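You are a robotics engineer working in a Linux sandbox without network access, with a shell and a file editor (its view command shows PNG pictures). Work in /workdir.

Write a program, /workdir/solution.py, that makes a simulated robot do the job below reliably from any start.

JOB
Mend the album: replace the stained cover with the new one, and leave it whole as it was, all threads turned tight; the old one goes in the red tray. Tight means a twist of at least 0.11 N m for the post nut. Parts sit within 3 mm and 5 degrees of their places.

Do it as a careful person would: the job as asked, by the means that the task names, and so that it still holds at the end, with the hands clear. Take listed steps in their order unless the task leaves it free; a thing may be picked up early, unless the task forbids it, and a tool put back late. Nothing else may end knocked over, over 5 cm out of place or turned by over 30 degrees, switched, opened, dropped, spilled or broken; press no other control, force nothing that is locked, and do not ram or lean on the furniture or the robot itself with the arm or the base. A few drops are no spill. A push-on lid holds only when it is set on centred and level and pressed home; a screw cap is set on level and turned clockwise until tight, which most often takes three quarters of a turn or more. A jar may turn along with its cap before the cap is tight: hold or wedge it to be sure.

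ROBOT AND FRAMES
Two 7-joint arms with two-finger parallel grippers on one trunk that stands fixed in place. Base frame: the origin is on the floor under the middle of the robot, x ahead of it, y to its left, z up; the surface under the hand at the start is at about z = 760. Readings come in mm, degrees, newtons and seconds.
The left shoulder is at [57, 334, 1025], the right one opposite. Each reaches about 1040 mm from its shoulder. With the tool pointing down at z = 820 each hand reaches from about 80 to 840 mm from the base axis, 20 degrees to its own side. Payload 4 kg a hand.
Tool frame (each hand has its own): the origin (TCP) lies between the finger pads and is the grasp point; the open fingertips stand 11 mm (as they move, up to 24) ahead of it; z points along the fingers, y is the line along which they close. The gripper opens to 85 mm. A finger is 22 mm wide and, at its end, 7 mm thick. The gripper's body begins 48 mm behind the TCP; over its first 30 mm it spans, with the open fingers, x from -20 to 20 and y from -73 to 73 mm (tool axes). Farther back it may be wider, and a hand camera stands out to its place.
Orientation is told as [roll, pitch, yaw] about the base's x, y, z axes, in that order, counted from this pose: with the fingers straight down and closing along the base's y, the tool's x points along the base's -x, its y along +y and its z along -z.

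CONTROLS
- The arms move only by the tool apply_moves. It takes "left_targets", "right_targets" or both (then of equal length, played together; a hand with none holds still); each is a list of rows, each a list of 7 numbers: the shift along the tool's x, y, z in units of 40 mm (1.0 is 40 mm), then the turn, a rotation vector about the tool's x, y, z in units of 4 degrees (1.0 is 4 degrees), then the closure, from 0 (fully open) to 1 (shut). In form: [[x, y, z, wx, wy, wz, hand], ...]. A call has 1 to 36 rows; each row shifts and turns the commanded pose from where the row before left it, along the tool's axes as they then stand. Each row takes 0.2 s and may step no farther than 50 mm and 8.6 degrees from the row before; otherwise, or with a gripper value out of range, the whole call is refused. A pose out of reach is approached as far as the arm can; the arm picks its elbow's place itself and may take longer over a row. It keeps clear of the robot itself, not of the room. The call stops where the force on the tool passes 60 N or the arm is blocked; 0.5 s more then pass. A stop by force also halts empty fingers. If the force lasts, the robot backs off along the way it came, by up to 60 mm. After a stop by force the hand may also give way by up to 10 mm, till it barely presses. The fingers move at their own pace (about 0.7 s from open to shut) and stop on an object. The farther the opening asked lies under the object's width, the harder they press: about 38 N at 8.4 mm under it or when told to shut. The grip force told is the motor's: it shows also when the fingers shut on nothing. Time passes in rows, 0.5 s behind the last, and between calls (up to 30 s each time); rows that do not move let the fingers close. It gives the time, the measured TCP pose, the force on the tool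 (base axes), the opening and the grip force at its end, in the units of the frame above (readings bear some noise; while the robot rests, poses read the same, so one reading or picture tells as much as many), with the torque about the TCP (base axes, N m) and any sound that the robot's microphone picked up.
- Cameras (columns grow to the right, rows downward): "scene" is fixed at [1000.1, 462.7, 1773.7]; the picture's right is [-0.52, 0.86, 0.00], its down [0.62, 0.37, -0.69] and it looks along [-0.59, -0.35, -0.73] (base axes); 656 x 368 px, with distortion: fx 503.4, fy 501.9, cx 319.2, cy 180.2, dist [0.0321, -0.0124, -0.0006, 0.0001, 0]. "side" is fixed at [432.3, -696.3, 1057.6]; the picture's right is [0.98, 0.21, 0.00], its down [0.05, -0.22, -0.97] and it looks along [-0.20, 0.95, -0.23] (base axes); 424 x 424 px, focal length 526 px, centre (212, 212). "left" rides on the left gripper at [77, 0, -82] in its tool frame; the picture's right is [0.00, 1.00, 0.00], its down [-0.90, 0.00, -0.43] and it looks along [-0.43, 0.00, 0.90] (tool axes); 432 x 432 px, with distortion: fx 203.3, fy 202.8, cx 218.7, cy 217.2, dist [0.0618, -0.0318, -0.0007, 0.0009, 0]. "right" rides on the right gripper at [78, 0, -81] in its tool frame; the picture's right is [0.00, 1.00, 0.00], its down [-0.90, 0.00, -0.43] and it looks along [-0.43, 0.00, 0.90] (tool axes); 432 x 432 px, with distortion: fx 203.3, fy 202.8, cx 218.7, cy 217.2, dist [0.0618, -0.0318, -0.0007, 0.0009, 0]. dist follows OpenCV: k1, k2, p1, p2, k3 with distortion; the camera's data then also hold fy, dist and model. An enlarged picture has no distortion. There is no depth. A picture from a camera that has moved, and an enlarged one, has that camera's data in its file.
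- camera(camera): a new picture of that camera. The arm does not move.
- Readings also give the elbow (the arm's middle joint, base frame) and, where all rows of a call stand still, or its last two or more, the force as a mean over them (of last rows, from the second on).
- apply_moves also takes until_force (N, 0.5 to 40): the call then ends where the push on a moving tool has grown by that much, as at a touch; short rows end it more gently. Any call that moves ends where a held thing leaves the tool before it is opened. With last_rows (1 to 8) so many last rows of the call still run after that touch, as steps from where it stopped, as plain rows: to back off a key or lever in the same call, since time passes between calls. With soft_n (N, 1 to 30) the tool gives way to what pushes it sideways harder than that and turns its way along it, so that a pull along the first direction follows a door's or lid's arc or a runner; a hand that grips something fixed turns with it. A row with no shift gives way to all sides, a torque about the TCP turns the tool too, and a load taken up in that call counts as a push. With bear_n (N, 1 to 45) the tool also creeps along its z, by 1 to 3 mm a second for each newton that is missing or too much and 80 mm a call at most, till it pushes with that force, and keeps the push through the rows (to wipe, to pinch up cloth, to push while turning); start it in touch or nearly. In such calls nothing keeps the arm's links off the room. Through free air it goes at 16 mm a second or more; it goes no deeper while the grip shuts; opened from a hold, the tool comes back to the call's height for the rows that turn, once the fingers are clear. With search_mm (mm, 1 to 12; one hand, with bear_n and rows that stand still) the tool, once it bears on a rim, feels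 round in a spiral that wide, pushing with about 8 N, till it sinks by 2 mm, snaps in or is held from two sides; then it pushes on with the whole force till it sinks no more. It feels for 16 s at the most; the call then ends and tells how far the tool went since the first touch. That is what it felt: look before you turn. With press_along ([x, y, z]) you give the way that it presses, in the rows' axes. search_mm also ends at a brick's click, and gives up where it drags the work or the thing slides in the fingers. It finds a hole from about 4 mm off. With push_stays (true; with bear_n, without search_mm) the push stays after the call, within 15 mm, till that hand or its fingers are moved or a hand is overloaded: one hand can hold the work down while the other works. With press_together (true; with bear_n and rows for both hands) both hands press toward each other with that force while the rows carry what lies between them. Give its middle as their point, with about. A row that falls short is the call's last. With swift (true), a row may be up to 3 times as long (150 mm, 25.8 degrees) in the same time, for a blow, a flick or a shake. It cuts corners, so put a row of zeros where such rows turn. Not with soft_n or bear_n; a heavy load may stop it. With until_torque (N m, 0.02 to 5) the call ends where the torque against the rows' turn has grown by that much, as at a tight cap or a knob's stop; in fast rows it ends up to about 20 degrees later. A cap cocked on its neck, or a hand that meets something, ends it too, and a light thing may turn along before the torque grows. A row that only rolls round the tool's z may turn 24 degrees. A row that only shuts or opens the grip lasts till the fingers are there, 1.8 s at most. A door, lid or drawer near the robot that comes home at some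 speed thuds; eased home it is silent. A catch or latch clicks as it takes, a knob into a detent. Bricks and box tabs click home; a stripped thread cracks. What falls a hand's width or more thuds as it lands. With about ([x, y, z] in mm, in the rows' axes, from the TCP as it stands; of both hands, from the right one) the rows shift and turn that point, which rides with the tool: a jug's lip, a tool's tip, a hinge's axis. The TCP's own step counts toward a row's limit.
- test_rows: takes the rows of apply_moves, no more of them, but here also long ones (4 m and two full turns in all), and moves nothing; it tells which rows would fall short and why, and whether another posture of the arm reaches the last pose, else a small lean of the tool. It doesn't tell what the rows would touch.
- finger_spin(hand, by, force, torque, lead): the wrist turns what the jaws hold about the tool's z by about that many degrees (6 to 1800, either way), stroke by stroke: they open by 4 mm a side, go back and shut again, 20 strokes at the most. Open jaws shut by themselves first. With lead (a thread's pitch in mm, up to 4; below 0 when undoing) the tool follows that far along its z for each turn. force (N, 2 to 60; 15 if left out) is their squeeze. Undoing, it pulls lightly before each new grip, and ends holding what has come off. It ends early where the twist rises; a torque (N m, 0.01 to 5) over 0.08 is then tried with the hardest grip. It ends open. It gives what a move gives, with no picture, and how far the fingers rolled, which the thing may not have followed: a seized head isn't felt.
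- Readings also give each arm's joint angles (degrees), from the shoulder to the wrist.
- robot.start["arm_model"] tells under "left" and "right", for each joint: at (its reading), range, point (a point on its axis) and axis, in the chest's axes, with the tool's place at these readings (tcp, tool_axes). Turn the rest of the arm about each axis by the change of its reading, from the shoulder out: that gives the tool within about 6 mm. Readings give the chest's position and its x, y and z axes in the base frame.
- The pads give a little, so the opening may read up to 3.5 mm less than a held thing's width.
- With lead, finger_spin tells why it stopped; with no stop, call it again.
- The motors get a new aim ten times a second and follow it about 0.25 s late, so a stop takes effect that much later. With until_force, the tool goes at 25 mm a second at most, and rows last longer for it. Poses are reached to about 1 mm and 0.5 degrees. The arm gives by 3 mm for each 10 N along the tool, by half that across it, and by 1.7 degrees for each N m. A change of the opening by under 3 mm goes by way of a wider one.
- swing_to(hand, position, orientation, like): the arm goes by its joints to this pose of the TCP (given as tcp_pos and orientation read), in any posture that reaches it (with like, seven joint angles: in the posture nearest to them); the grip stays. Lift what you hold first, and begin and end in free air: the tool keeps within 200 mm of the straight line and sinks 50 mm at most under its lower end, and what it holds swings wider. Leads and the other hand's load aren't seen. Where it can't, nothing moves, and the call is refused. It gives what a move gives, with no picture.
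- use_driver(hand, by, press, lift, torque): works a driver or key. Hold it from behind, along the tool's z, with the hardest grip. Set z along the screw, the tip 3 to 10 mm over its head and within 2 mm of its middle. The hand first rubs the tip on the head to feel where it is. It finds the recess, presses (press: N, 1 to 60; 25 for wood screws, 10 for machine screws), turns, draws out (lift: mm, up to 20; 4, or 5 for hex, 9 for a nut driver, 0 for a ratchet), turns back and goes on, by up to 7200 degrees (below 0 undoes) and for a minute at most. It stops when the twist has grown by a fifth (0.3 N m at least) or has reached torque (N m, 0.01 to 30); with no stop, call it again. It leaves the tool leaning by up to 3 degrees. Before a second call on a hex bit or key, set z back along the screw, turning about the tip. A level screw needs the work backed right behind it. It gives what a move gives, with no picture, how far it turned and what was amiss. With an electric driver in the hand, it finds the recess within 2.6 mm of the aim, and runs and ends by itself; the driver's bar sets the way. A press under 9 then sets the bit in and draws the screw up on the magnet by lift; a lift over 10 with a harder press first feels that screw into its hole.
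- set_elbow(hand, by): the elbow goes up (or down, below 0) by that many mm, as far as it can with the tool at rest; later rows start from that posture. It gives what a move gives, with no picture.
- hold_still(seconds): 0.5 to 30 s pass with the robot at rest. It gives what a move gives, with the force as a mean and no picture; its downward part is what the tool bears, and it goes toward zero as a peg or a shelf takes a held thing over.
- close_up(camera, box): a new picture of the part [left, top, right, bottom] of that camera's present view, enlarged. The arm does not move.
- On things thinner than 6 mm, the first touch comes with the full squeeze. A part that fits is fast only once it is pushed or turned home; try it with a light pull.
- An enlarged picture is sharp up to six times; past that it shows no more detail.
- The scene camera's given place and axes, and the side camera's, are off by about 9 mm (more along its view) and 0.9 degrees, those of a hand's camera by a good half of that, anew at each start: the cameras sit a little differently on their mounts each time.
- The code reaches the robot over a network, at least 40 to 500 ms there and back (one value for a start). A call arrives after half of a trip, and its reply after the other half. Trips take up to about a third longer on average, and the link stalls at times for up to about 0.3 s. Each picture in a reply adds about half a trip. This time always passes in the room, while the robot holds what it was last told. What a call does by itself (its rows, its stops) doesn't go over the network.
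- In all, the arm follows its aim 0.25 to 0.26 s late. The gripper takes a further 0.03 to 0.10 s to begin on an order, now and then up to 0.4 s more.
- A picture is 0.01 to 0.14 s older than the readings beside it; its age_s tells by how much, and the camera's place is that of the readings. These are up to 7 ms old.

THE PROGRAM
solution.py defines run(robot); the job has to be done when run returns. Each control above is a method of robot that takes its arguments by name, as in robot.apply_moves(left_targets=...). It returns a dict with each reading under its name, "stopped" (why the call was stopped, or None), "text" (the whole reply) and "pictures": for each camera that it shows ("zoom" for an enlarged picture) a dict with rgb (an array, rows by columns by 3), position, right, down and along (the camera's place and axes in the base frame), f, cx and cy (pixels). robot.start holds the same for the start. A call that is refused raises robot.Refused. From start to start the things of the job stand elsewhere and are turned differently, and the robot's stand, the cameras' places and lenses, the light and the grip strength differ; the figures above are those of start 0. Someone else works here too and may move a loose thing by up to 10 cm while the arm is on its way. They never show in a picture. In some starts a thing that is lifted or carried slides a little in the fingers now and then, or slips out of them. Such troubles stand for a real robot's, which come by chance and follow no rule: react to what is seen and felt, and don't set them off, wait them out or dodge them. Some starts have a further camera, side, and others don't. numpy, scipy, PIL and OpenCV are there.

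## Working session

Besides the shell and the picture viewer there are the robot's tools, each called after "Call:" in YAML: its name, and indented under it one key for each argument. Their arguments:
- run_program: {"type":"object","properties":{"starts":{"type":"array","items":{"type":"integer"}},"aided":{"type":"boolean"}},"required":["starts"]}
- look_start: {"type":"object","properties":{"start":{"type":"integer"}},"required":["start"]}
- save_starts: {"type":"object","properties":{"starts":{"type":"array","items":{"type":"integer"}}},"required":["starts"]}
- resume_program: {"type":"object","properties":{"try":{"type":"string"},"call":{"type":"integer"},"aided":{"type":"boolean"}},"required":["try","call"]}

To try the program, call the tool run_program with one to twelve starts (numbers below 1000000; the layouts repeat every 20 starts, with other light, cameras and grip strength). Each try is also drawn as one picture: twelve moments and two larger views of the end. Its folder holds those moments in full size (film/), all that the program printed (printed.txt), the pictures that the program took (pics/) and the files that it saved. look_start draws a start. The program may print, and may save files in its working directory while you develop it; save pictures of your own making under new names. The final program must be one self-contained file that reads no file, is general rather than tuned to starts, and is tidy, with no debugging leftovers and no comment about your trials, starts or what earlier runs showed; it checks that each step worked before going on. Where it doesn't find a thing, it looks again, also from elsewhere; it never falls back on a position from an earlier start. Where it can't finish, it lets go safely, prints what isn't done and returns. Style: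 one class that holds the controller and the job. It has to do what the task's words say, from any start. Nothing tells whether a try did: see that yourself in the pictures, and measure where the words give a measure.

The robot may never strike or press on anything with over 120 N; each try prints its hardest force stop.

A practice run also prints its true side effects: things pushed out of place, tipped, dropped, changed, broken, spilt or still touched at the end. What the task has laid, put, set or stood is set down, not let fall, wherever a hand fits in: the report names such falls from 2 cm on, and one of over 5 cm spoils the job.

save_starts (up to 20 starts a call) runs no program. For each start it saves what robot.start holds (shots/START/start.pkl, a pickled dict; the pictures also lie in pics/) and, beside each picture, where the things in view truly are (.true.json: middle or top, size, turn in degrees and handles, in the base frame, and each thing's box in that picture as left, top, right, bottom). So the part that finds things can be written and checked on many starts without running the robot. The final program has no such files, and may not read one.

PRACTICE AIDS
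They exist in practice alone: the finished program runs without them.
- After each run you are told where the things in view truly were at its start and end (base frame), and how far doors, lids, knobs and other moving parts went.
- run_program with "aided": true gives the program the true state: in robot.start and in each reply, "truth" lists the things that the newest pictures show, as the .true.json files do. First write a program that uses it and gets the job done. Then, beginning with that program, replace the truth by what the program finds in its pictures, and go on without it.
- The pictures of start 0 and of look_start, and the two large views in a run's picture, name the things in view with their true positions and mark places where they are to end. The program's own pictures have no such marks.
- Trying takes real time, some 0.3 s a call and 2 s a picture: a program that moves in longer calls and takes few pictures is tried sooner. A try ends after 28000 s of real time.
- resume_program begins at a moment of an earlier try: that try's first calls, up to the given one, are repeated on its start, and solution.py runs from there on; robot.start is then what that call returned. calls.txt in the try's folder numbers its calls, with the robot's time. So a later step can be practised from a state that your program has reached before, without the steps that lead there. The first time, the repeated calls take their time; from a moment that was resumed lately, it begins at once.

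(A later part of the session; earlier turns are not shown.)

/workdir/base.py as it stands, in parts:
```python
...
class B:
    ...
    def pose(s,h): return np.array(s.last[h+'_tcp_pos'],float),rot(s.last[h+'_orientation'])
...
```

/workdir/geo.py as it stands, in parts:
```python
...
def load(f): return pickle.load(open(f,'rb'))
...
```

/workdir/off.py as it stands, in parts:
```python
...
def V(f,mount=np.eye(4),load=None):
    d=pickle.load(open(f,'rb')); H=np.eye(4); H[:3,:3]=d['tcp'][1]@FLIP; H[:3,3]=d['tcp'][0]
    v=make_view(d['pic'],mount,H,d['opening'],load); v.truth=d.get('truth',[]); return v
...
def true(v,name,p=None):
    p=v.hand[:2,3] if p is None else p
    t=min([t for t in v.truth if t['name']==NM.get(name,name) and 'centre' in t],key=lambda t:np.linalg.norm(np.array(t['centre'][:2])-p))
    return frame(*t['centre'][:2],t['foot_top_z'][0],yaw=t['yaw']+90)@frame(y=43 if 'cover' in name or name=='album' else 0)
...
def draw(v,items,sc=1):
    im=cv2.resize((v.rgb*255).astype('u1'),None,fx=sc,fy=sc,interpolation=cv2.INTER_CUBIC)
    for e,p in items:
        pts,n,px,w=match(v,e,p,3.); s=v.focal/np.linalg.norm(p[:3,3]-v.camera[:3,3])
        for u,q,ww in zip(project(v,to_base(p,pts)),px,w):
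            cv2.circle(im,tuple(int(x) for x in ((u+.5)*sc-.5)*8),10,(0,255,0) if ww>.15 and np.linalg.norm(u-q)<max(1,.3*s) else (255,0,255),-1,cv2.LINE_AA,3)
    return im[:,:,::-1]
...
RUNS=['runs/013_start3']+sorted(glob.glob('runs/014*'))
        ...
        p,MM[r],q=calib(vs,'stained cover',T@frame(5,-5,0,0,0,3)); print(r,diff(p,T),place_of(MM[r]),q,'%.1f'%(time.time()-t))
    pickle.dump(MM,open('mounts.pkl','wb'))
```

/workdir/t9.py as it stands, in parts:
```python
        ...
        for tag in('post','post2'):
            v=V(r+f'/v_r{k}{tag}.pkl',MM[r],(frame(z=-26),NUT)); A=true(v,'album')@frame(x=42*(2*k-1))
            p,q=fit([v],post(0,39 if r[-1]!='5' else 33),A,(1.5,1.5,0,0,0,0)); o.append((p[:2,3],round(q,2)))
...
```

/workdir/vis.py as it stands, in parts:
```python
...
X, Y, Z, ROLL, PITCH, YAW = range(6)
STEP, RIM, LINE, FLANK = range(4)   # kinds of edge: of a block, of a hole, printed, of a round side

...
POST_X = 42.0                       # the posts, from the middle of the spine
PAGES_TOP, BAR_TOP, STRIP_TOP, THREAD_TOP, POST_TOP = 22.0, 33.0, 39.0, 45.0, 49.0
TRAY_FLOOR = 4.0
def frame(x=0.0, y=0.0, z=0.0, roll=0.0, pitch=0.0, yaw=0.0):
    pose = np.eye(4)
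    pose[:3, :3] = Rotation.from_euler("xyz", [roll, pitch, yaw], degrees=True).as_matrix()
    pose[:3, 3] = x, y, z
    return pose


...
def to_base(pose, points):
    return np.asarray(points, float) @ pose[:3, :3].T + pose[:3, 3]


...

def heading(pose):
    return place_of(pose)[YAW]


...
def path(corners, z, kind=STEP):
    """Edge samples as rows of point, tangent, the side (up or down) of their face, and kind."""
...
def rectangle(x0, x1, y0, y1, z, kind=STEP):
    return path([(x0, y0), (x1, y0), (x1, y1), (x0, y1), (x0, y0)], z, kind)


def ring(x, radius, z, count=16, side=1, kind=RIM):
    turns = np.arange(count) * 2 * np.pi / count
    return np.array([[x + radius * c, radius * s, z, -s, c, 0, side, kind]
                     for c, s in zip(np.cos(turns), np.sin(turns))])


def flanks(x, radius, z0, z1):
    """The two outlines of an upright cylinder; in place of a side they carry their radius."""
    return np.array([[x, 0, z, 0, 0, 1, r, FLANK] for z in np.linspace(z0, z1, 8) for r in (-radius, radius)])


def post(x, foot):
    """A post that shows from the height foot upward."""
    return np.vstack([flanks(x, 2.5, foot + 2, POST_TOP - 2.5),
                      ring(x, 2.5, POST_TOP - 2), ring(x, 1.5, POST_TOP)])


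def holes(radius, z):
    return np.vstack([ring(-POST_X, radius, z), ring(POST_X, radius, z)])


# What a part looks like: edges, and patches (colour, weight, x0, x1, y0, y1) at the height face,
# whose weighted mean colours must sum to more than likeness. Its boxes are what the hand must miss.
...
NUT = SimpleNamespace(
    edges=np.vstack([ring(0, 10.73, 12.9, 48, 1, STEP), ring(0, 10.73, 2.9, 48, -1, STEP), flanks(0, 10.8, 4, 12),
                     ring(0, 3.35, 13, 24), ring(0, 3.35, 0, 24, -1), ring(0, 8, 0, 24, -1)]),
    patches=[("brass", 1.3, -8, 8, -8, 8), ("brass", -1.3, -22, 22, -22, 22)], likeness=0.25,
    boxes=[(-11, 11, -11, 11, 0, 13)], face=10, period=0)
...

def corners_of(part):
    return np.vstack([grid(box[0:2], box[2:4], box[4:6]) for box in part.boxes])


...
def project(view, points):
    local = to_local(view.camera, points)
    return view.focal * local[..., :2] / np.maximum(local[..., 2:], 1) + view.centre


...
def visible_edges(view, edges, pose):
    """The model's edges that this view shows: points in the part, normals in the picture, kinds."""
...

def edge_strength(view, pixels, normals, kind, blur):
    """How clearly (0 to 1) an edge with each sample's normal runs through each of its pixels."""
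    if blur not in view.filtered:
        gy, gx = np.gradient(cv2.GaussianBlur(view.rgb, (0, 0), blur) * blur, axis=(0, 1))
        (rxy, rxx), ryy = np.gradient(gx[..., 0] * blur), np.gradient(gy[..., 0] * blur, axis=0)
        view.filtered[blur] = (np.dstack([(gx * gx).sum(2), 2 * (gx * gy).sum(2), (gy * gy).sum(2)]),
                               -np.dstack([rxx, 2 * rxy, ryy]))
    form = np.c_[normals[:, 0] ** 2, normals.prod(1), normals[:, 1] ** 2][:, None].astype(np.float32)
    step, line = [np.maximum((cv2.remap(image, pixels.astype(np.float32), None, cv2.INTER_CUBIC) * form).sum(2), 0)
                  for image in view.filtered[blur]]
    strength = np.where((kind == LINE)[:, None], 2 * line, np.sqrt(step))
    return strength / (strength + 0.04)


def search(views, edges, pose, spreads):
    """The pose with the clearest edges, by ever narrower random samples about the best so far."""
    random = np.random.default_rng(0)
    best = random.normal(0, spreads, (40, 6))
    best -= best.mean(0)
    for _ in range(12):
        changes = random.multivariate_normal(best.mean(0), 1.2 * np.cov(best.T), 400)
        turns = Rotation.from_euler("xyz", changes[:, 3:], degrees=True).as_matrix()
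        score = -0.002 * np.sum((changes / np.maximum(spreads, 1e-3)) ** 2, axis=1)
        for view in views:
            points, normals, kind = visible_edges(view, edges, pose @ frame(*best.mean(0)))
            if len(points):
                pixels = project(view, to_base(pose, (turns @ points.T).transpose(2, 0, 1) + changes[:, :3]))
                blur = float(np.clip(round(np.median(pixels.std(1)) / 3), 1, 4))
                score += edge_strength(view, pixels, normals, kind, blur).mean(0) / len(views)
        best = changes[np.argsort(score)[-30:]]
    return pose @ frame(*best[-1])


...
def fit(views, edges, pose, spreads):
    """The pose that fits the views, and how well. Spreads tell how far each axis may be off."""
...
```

View /workdir/t.png

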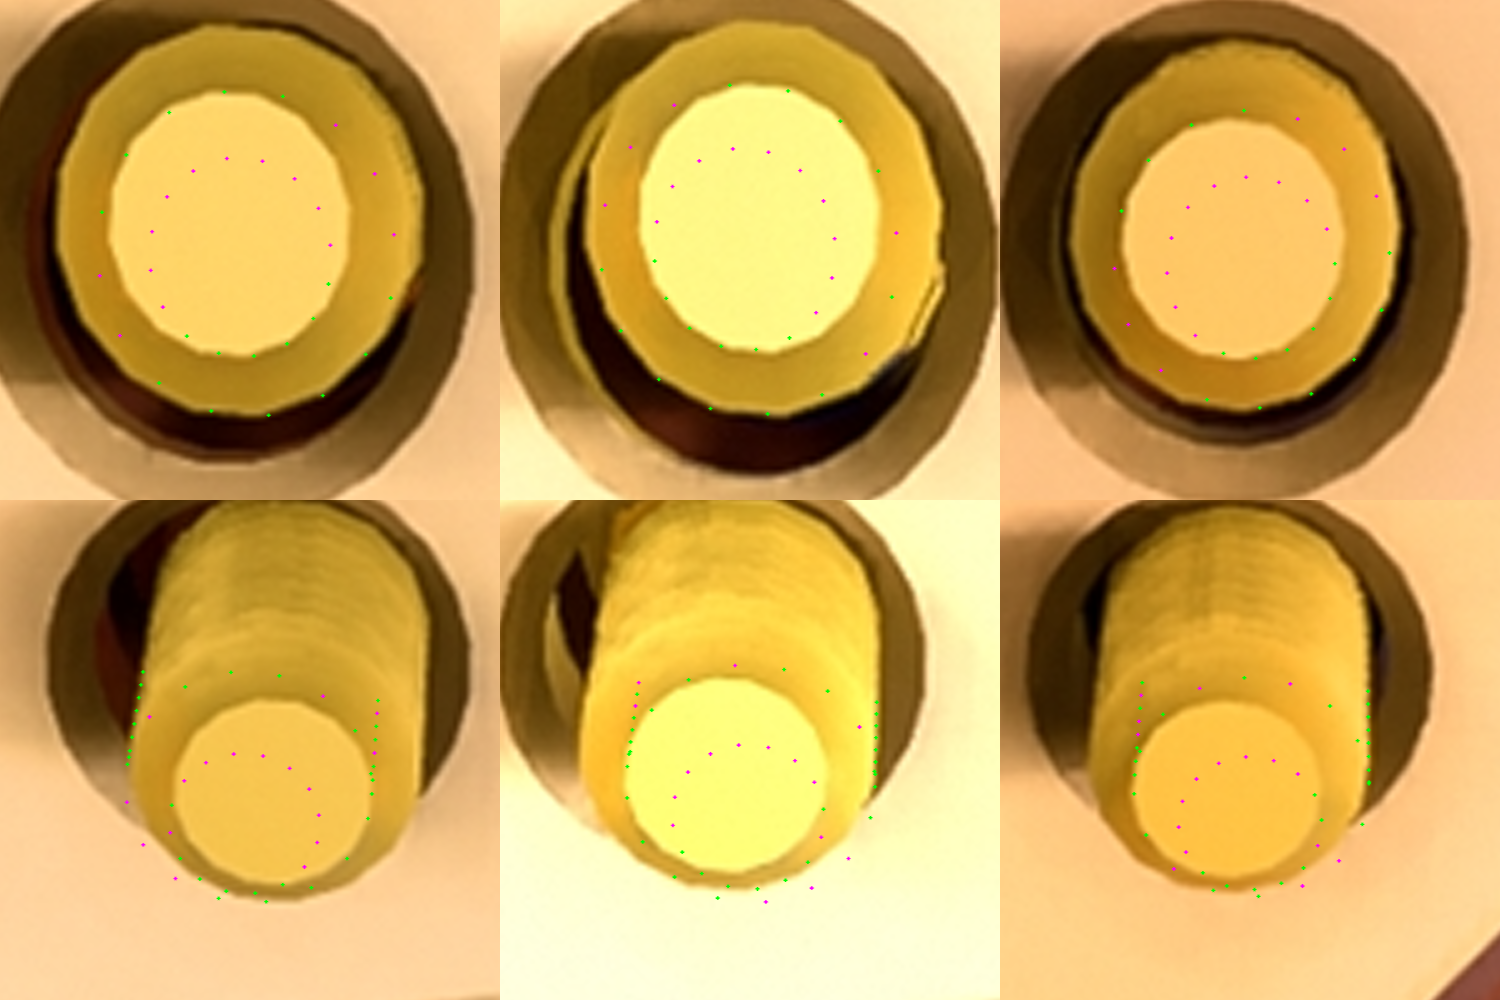

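```bash
cd /workdir && cat > t10.py <<'E'
from off import *
MM=pickle.load(open('mounts.pkl','rb')); ims=[]
def model(d,foot=39):
    r1,z1,r2,z2=d
    return np.vstack([flanks(0,r2,foot+2,z2-.5),ring(0,r2,z2),ring(0,r1,z1)])
D=[]
for r in RUNS[1:]:
  for k in(0,1):
    vs=[V(r+f'/v_r{k}{tag}.pkl',MM[r],(frame(z=-26),NUT)) for tag in('post','post2')]; A=true(vs[0],'album')@frame(x=42*(2*k-1))
    ps=[fit([v],model((2,49,3,47)),A,(1.5,1.5,0,0,0,0)) for v in vs]; p,q=fit(vs,model((2,49,3,47)),ps[0][0],(1,1,1,0,0,0))
    print(r,k,[(a[:2,3],round(b,2)) for a,b in ps],p[:3,3],round(q,2)); D.append((vs,p))
    if k==1 and len(ims)<6:
      for v in vs:
        c=(project(v,to_base(p,[0,0,45]))*5).astype(int); im=draw(v,[(model((2,49,3,47)),p)],5); im=np.pad(im,((250,250),(250,250),(0,0))); ims.append(im[c[1]:c[1]+500,c[0]:c[0]+500])
cv2.imwrite('t.png',np.vstack([np.hstack(ims[0::2]),np.hstack(ims[1::2])]))
def score(d):
    s=[]
    for vs,p in D:
        for v in vs:
            E=model(d); pts,n,kind=visible_edges(v,E,p); s.append(edge_strength(v,project(v,to_base(p,pts))[:,None],n,kind,1.).mean())
    return np.mean(s)
for i,vals in enumerate([np.arange(1.8,2.21,.05),np.arange(48.4,49.7,.2),np.arange(2.8,3.21,.05),np.arange(46,48.1,.25)]):
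    print([(round(x,2),round(float(score([x if j==i else y for j,y in enumerate((2,49,3,47))])),3)) for x in vals.tolist()])
E
python3 t10.py
```

```text
runs/014_start2 0 [(array([335.18,  89.5 ]), np.float64(1.0)), (array([335.17,  89.85]), np.float64(0.9))] [335.15  89.44 759.06] 0.94
runs/014_start2 1 [(array([409.66, 126.3 ]), np.float64(1.0)), (array([409.49, 126.59]), np.float64(0.88))] [409.49 126.24 758.93] 0.95
runs/014_start4 0 [(array([328.34, 142.76]), np.float64(1.0)), (array([328.34, 143.39]), np.float64(0.96))] [328.3  142.78 758.3 ] 0.99
runs/014_start4 1 [(array([411.86, 147.97]), np.float64(1.0)), (array([412.1 , 148.23]), np.float64(0.94))] [411.9  147.97 759.94] 0.93
runs/014_start5 0 [(array([398.56,  72.74]), np.float64(0.97)), (array([398.8 ,  73.22]), np.float64(0.94))] [398.72  72.64 758.76] 0.94
runs/014_start5 1 [(array([388.38, -13.06]), np.float64(0.97)), (array([388.4 , -12.93]), np.float64(0.96))] [388.38 -13.1  759.61] 0.96
runs/014_start6 0 [(array([342.46, 112.42]), np.float64(1.0)), (array([342.42, 112.79]), np.float64(0.94))] [342.42 112.46 758.93] 0.97
runs/014_start6 1 [(array([427.2 , 116.23]), np.float64(1.0)), (array([426.79, 116.24]), np.float64(0.96))] [427.23 116.21 760.73] 0.69
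[(1.8, 0.537), (1.85, 0.628), (1.9, 0.674), (1.95, 0.7), (2.0, 0.706), (2.05, 0.693), (2.1, 0.661), (2.15, 0.589), (2.2, 0.515)]
[(48.4, 0.681), (48.6, 0.699), (48.8, 0.705), (49.0, 0.706), (49.2, 0.7), (49.4, 0.689), (49.6, 0.677)]
[(2.8, 0.523), (2.85, 0.586), (2.9, 0.65), (2.95, 0.688), (3.0, 0.706), (3.05, 0.704), (3.1, 0.683), (3.15, 0.646), (3.2, 0.592)]
[(46.0, 0.69), (46.25, 0.696), (46.5, 0.7), (46.75, 0.701), (47.0, 0.706), (47.25, 0.703), (47.5, 0.7), (47.75, 0.691), (48.0, 0.679)]
```

View /workdir/t.png

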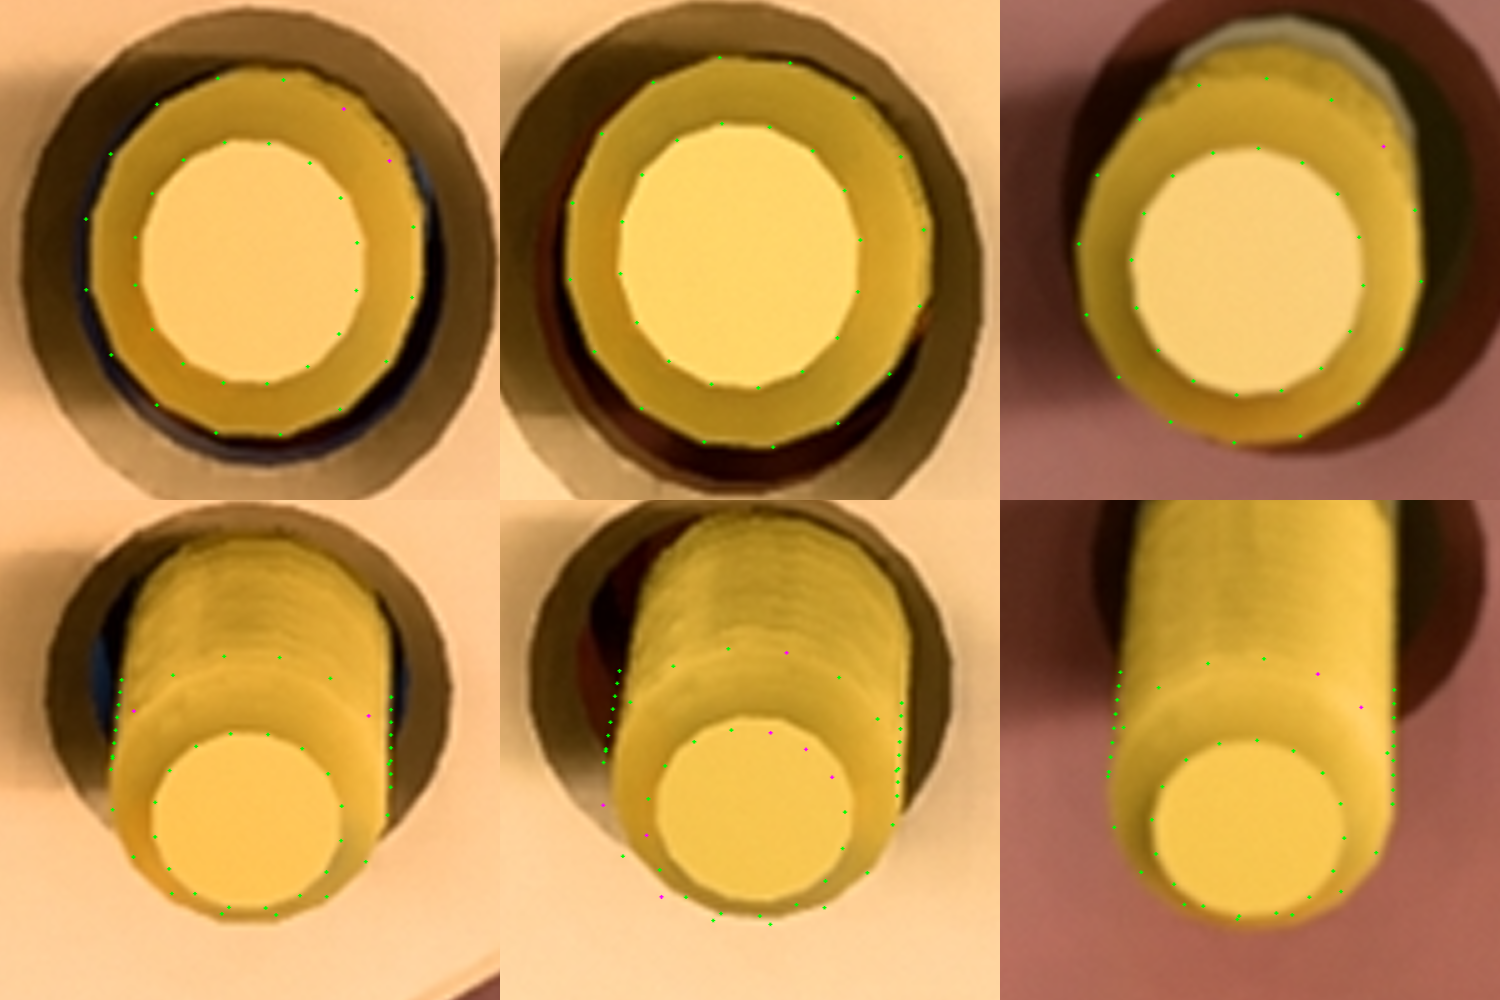

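```bash
cd /workdir
python3 - <<'E'
s=open('vis.py').read()
def rep(a,b):
    global s
    assert s.count(a)==1,(a,s.count(a)); s=s.replace(a,b)
rep('''STEP, RIM, LINE, FLANK = range(4)   # kinds of edge: of a block, of a hole, printed, of a round side''',
'''STEP, RIM, FLANK, LINE, HUE = range(5)   # edges: of a block, of a hole, of a round side, printed, of a red area''')
rep('22.0, 33.0, 39.0, 45.0, 49.0','22.0, 33.0, 39.0, 45.0, 48.0')
rep('''    return np.vstack([flanks(x, 2.5, foot + 2, POST_TOP - 2.5),
                      ring(x, 2.5, POST_TOP - 2), ring(x, 1.5, POST_TOP)])''','''    return np.vstack([flanks(x, 3, foot + 2, POST_TOP - 2.5), ring(x, 3, POST_TOP - 2), ring(x, 2, POST_TOP)])''')
a=s.index('# What a part looks like'); b=s.index('def corners_of')
s=s[:a]+'''# A part is known by its edges, and by patches (colour, weight, x0, x1, y0, y1) at the height face
# whose weighted mean colours sum to more than likeness. Its boxes are what the hand must miss, its
# doubt is how far each axis may be off from the last sight of it. The fingers close on its width
# with the TCP hold above its underside, at one of the offsets along x and one of the turns.
COVER_EDGES = np.vstack([rectangle(-64.4, 64.4, -87.3, -23.2, 3, LINE),
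                         path([(-75, -12), (-75, -97.6), (75, -97.6), (75, -12)], 2.7),
                         path([(75, -12), (75, 12), (-75, 12), (-75, -12)], 10.4)])
COVER_PATCHES = [("blue", 0.6, -72, 72, -96, -14), ("blue", -0.6, -84, 84, -107, 14),
                 ("red", 0.15, -73, 73, -11, 11), ("blue", -0.3, -73, 73, -10, 12)]
COVER = dict(boxes=[(-75, 75, -98, 12, 0, 3), (-75, 75, -12, 12, 0, 11)], face=5, period=360,
             doubt=(6, 6, 1, 0, 0, 4), width=24.8, hold=28.5, offsets=(0, 15, -15, 30, -30, 45, -45), turns=(0,))
NUT = SimpleNamespace(
    edges=np.vstack([ring(0, 10.73, 12.9, 48, 1, STEP), ring(0, 10.73, 2.9, 48, -1, STEP), flanks(0, 10.8, 4, 12),
                     ring(0, 3.35, 13, 24), ring(0, 3.35, 0, 24, -1), ring(0, 8, 0, 24, -1)]),
    patches=[("brass", 1.3, -8, 8, -8, 8), ("brass", -1.3, -22, 22, -22, 22)], likeness=0.25,
    boxes=[(-11, 11, -11, 11, 0, 13)], face=10, period=0,
    doubt=(3, 3, 2, 0, 0, 0), width=21.2, hold=26.0, offsets=(0,), turns=range(0, 180, 15))
PARTS = {
    "new cover": SimpleNamespace(
        edges=np.vstack([COVER_EDGES, holes(4.15, 11)]),
        patches=COVER_PATCHES + [("blue", 0.4, -45, 15, -80, -35)], likeness=0.45, **COVER),
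    "stained cover": SimpleNamespace(
        edges=COVER_EDGES,
        patches=COVER_PATCHES + [("light", 0.2, -45, 15, -80, -35), ("blue", -0.7, -45, 15, -80, -35),
                                 ("blue", 0.3, 48, 72, -94, -16), ("blue", 0.2, -72, -60, -94, -16)],
        likeness=0.38, **COVER),
    "album": SimpleNamespace(
        edges=np.vstack([rectangle(-71, 71, -94, 10.2, PAGES_TOP),
                         post(-POST_X, PAGES_TOP), post(POST_X, PAGES_TOP)]),
        patches=[("light", 2.0, -71, 71, -94, 10), ("light", -2.0, -84, 84, -107, 23),
                 ("brass", 0.5, -48, -36, -6, 6), ("brass", 0.5, 36, 48, -6, 6)], likeness=0.3,
        boxes=[(-75, 75, -98, 12, 0, PAGES_TOP)] + [(x - 3, x + 3, -3, 3, 0, POST_TOP) for x in (-POST_X, POST_X)],
        face=PAGES_TOP, period=360, doubt=(7, 7, 0, 0, 0, 4)),
    "strip": SimpleNamespace(
        edges=np.vstack([rectangle(-62, 62, -9, 9, 5.2), holes(3.44, 5)]),
        patches=[("wood", 1.6, -61, 61, -8, 8), ("wood", -1.6, -72, 72, -18, 18)], likeness=0.25,
        boxes=[(-62, 62, -9, 9, 0, 6)], face=6, period=180,
        doubt=(4, 4, 1, 0, 0, 3), width=18.0, hold=25.2, offsets=(0, 15, -15, 30, -30, 45, -45), turns=(0,)),
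    "near nut": NUT,
    "far nut": NUT,
    "tray": SimpleNamespace(
        edges=np.vstack([path([(-84, -75), (84, -75)], 20, HUE), path([(95, -64), (95, 64)], 20, HUE),
                         path([(84, 75), (-84, 75)], 20, HUE), path([(-95, 64), (-95, -64)], 20, HUE)]),
        patches=[("red", 2.6, -96, 96, -76, 76), ("red", -1.1, -76, 76, -56, 56),
                 ("red", -1.0, -120, 120, -100, 100)], likeness=0.45,
        boxes=[(-95, 95, -75, 75, 0, TRAY_FLOOR), (-95, 95, -75, -71, 0, 22), (-95, 95, 71, 75, 0, 22),
               (-95, -91, -75, 75, 0, 22), (91, 95, -75, 75, 0, 22)],
        face=18, period=180, doubt=(7, 7, 0, 0, 0, 3)),
    "cover rest": SimpleNamespace(
        boxes=[(-54, -44, -88, 2, 0, 12), (44, 54, -88, 2, 0, 12), (-54, 54, -49, -37, 0, 12)]),
}


'''+s[b:]
a=s.index('def edge_strength'); b=s.index('def search')
s=s[:a]+'''def edge_image(view, kind, blur):
    """For each pixel, the quadratic form that tells an edge's strength from its normal."""
    if (kind, blur) not in view.filtered:
        red, green = view.rgb[..., :1], view.rgb[..., 1:2]
        image = np.dstack([(red - green) / (red + green + 0.08)] * 3) if kind == HUE else view.rgb
        gy, gx = np.gradient(cv2.GaussianBlur(image, (0, 0), blur) * blur, axis=(0, 1))
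        if kind == LINE:
            (rxy, rxx), ryy = np.gradient(gx[..., 0] * blur), np.gradient(gy[..., 0] * blur, axis=0)
            view.filtered[kind, blur] = -2 * np.dstack([rxx, 2 * rxy, ryy])
        else:
            view.filtered[kind, blur] = np.dstack([(gx * gx).sum(2), 2 * (gx * gy).sum(2), (gy * gy).sum(2)])
    return view.filtered[kind, blur]


def edge_strength(view, pixels, normals, kinds, blur):
    """How clearly (0 to 1) an edge with each sample's normal runs through each of its pixels."""
    kinds = np.where(kinds < LINE, STEP, kinds)
    form = np.c_[normals[:, 0] ** 2, normals.prod(1), normals[:, 1] ** 2][:, None]
    strength = np.zeros(pixels.shape[:2])
    for kind in np.unique(kinds):
        rows = kinds == kind
        values = cv2.remap(edge_image(view, kind, blur), pixels[rows].astype(np.float32), None, cv2.INTER_CUBIC)
        strength[rows] = np.maximum((values * form[rows]).sum(2), 0) ** (1 if kind == LINE else 0.5)
    return strength / (strength + 0.04)


'''+s[b:]
rep('''def heading(pose):''','''def moved(pose, x=0.0, y=0.0, z=0.0):
    """A pose shifted along the base's axes."""
    return frame(x, y, z) @ pose


def facing(pose, yaw):
    """The level pose at the same point with this yaw."""
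    return frame(*pose[:3, 3], yaw=yaw)


def heading(pose):''')
open('vis.py','w').write(s)
E
python3 t9.py | grep -v post | tail -20
```

```text
014_start2 over [([-2.9, 5.4, -0.0], np.float64(0.82)), ([-2.9, 5.4, -0.0], np.float64(0.82))] wrong 0.82 
014_start2 intray [([-1.2, -1.5, -0.3], np.float64(1.0)), ([-1.2, -1.5, -0.3], np.float64(1.0))] wrong 1.0 
014_start2 o_tray [([-1.6, -2.8, -0.4], np.float64(0.89)), ([-1.6, -2.8, -0.4], np.float64(0.89))] wrong 0.33 
014_start2 n_hold [([-0.6, -0.4, -0.2], np.float64(0.83)), ([-0.6, -0.4, -0.2], np.float64(0.83))] wrong 0.83 (array([-0.03,  0.13, -0.02]), np.float64(0.78))
014_start2 t_hold [([0.2, -1.0, -0.2], np.float64(0.84)), ([0.2, -1.0, -0.2], np.float64(0.84))] wrong 0.38 (array([-0.33, -0.08,  0.07]), np.float64(0.86))
014_start4 over [([-3.5, -2.7, 0.1], np.float64(0.77)), ([-3.5, 5.2, 0.1], np.float64(0.72))] wrong 0.32 
014_start4 intray [([-0.9, -1.6, -0.3], np.float64(0.97)), ([-0.9, -1.6, -0.3], np.float64(0.97))] wrong 0.97 
014_start4 o_tray [([-0.5, -2.0, -0.6], np.float64(0.99)), ([-0.5, -2.0, -0.6], np.float64(0.99))] wrong 0.0 
014_start4 n_hold [([0.3, 0.4, 0.0], np.float64(0.85)), ([0.3, 0.4, 0.0], np.float64(0.85))] wrong 0.0 (array([-0.01,  0.11,  0.04]), np.float64(0.85))
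014_start4 t_hold [([-0.2, -0.1, -0.3], np.float64(0.8)), ([-0.5, -0.0, -0.3], np.float64(0.83))] wrong 0.0 (array([ 1.15, -0.04,  0.46]), np.float64(0.82))
014_start5 over [([-3.0, -4.5, -0.0], np.float64(0.72)), ([3.5, -4.5, -0.0], np.float64(0.72))] wrong 0.72 
014_start5 intray [([-1.2, -1.9, 0.0], np.float64(0.99)), ([-1.2, -1.9, 0.0], np.float64(0.99))] wrong 0.99 
014_start5 o_tray [([-1.8, -2.4, -0.4], np.float64(0.99)), ([-1.8, -2.4, -0.4], np.float64(0.99))] wrong 0.32 
014_start5 n_hold [([0.0, 0.2, -0.0], np.float64(0.83)), ([0.0, 0.2, -0.0], np.float64(0.83))] wrong 0.31 (array([-0.1 ,  0.23,  0.03]), np.float64(0.86))
014_start5 t_hold [([6.3, 0.0, 0.1], np.float64(0.0)), ([9.4, 2.4, 0.1], np.float64(0.0))] wrong 0.0 (array([0., 0., 0.]), np.float64(0.0))
014_start6 over [([-2.8, 4.9, -0.2], np.float64(0.72)), ([-2.8, 4.9, -0.2], np.float64(0.72))] wrong 0.45 
014_start6 intray [([-1.1, -1.1, -0.4], np.float64(0.99)), ([2.4, -1.1, -0.4], np.float64(0.97))] wrong 0.86 
014_start6 o_tray [([2.8, -1.9, -0.7], np.float64(0.93)), ([2.8, -1.9, -0.7], np.float64(0.93))] wrong 0.0 
014_start6 n_hold [([0.2, -0.2, 0.1], np.float64(0.87)), ([0.2, -0.2, 0.1], np.float64(0.87))] wrong 0.0 (array([-0.02,  0.12,  0.02]), np.float64(0.9))
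014_start6 t_hold [([-0.7, -0.6, -0.2], np.float64(0.87)), ([-0.7, -0.6, -0.2], np.float64(0.87))] wrong 0.0 (array([ 0.45, -0.13,  0.14]), np.float64(0.85))
```

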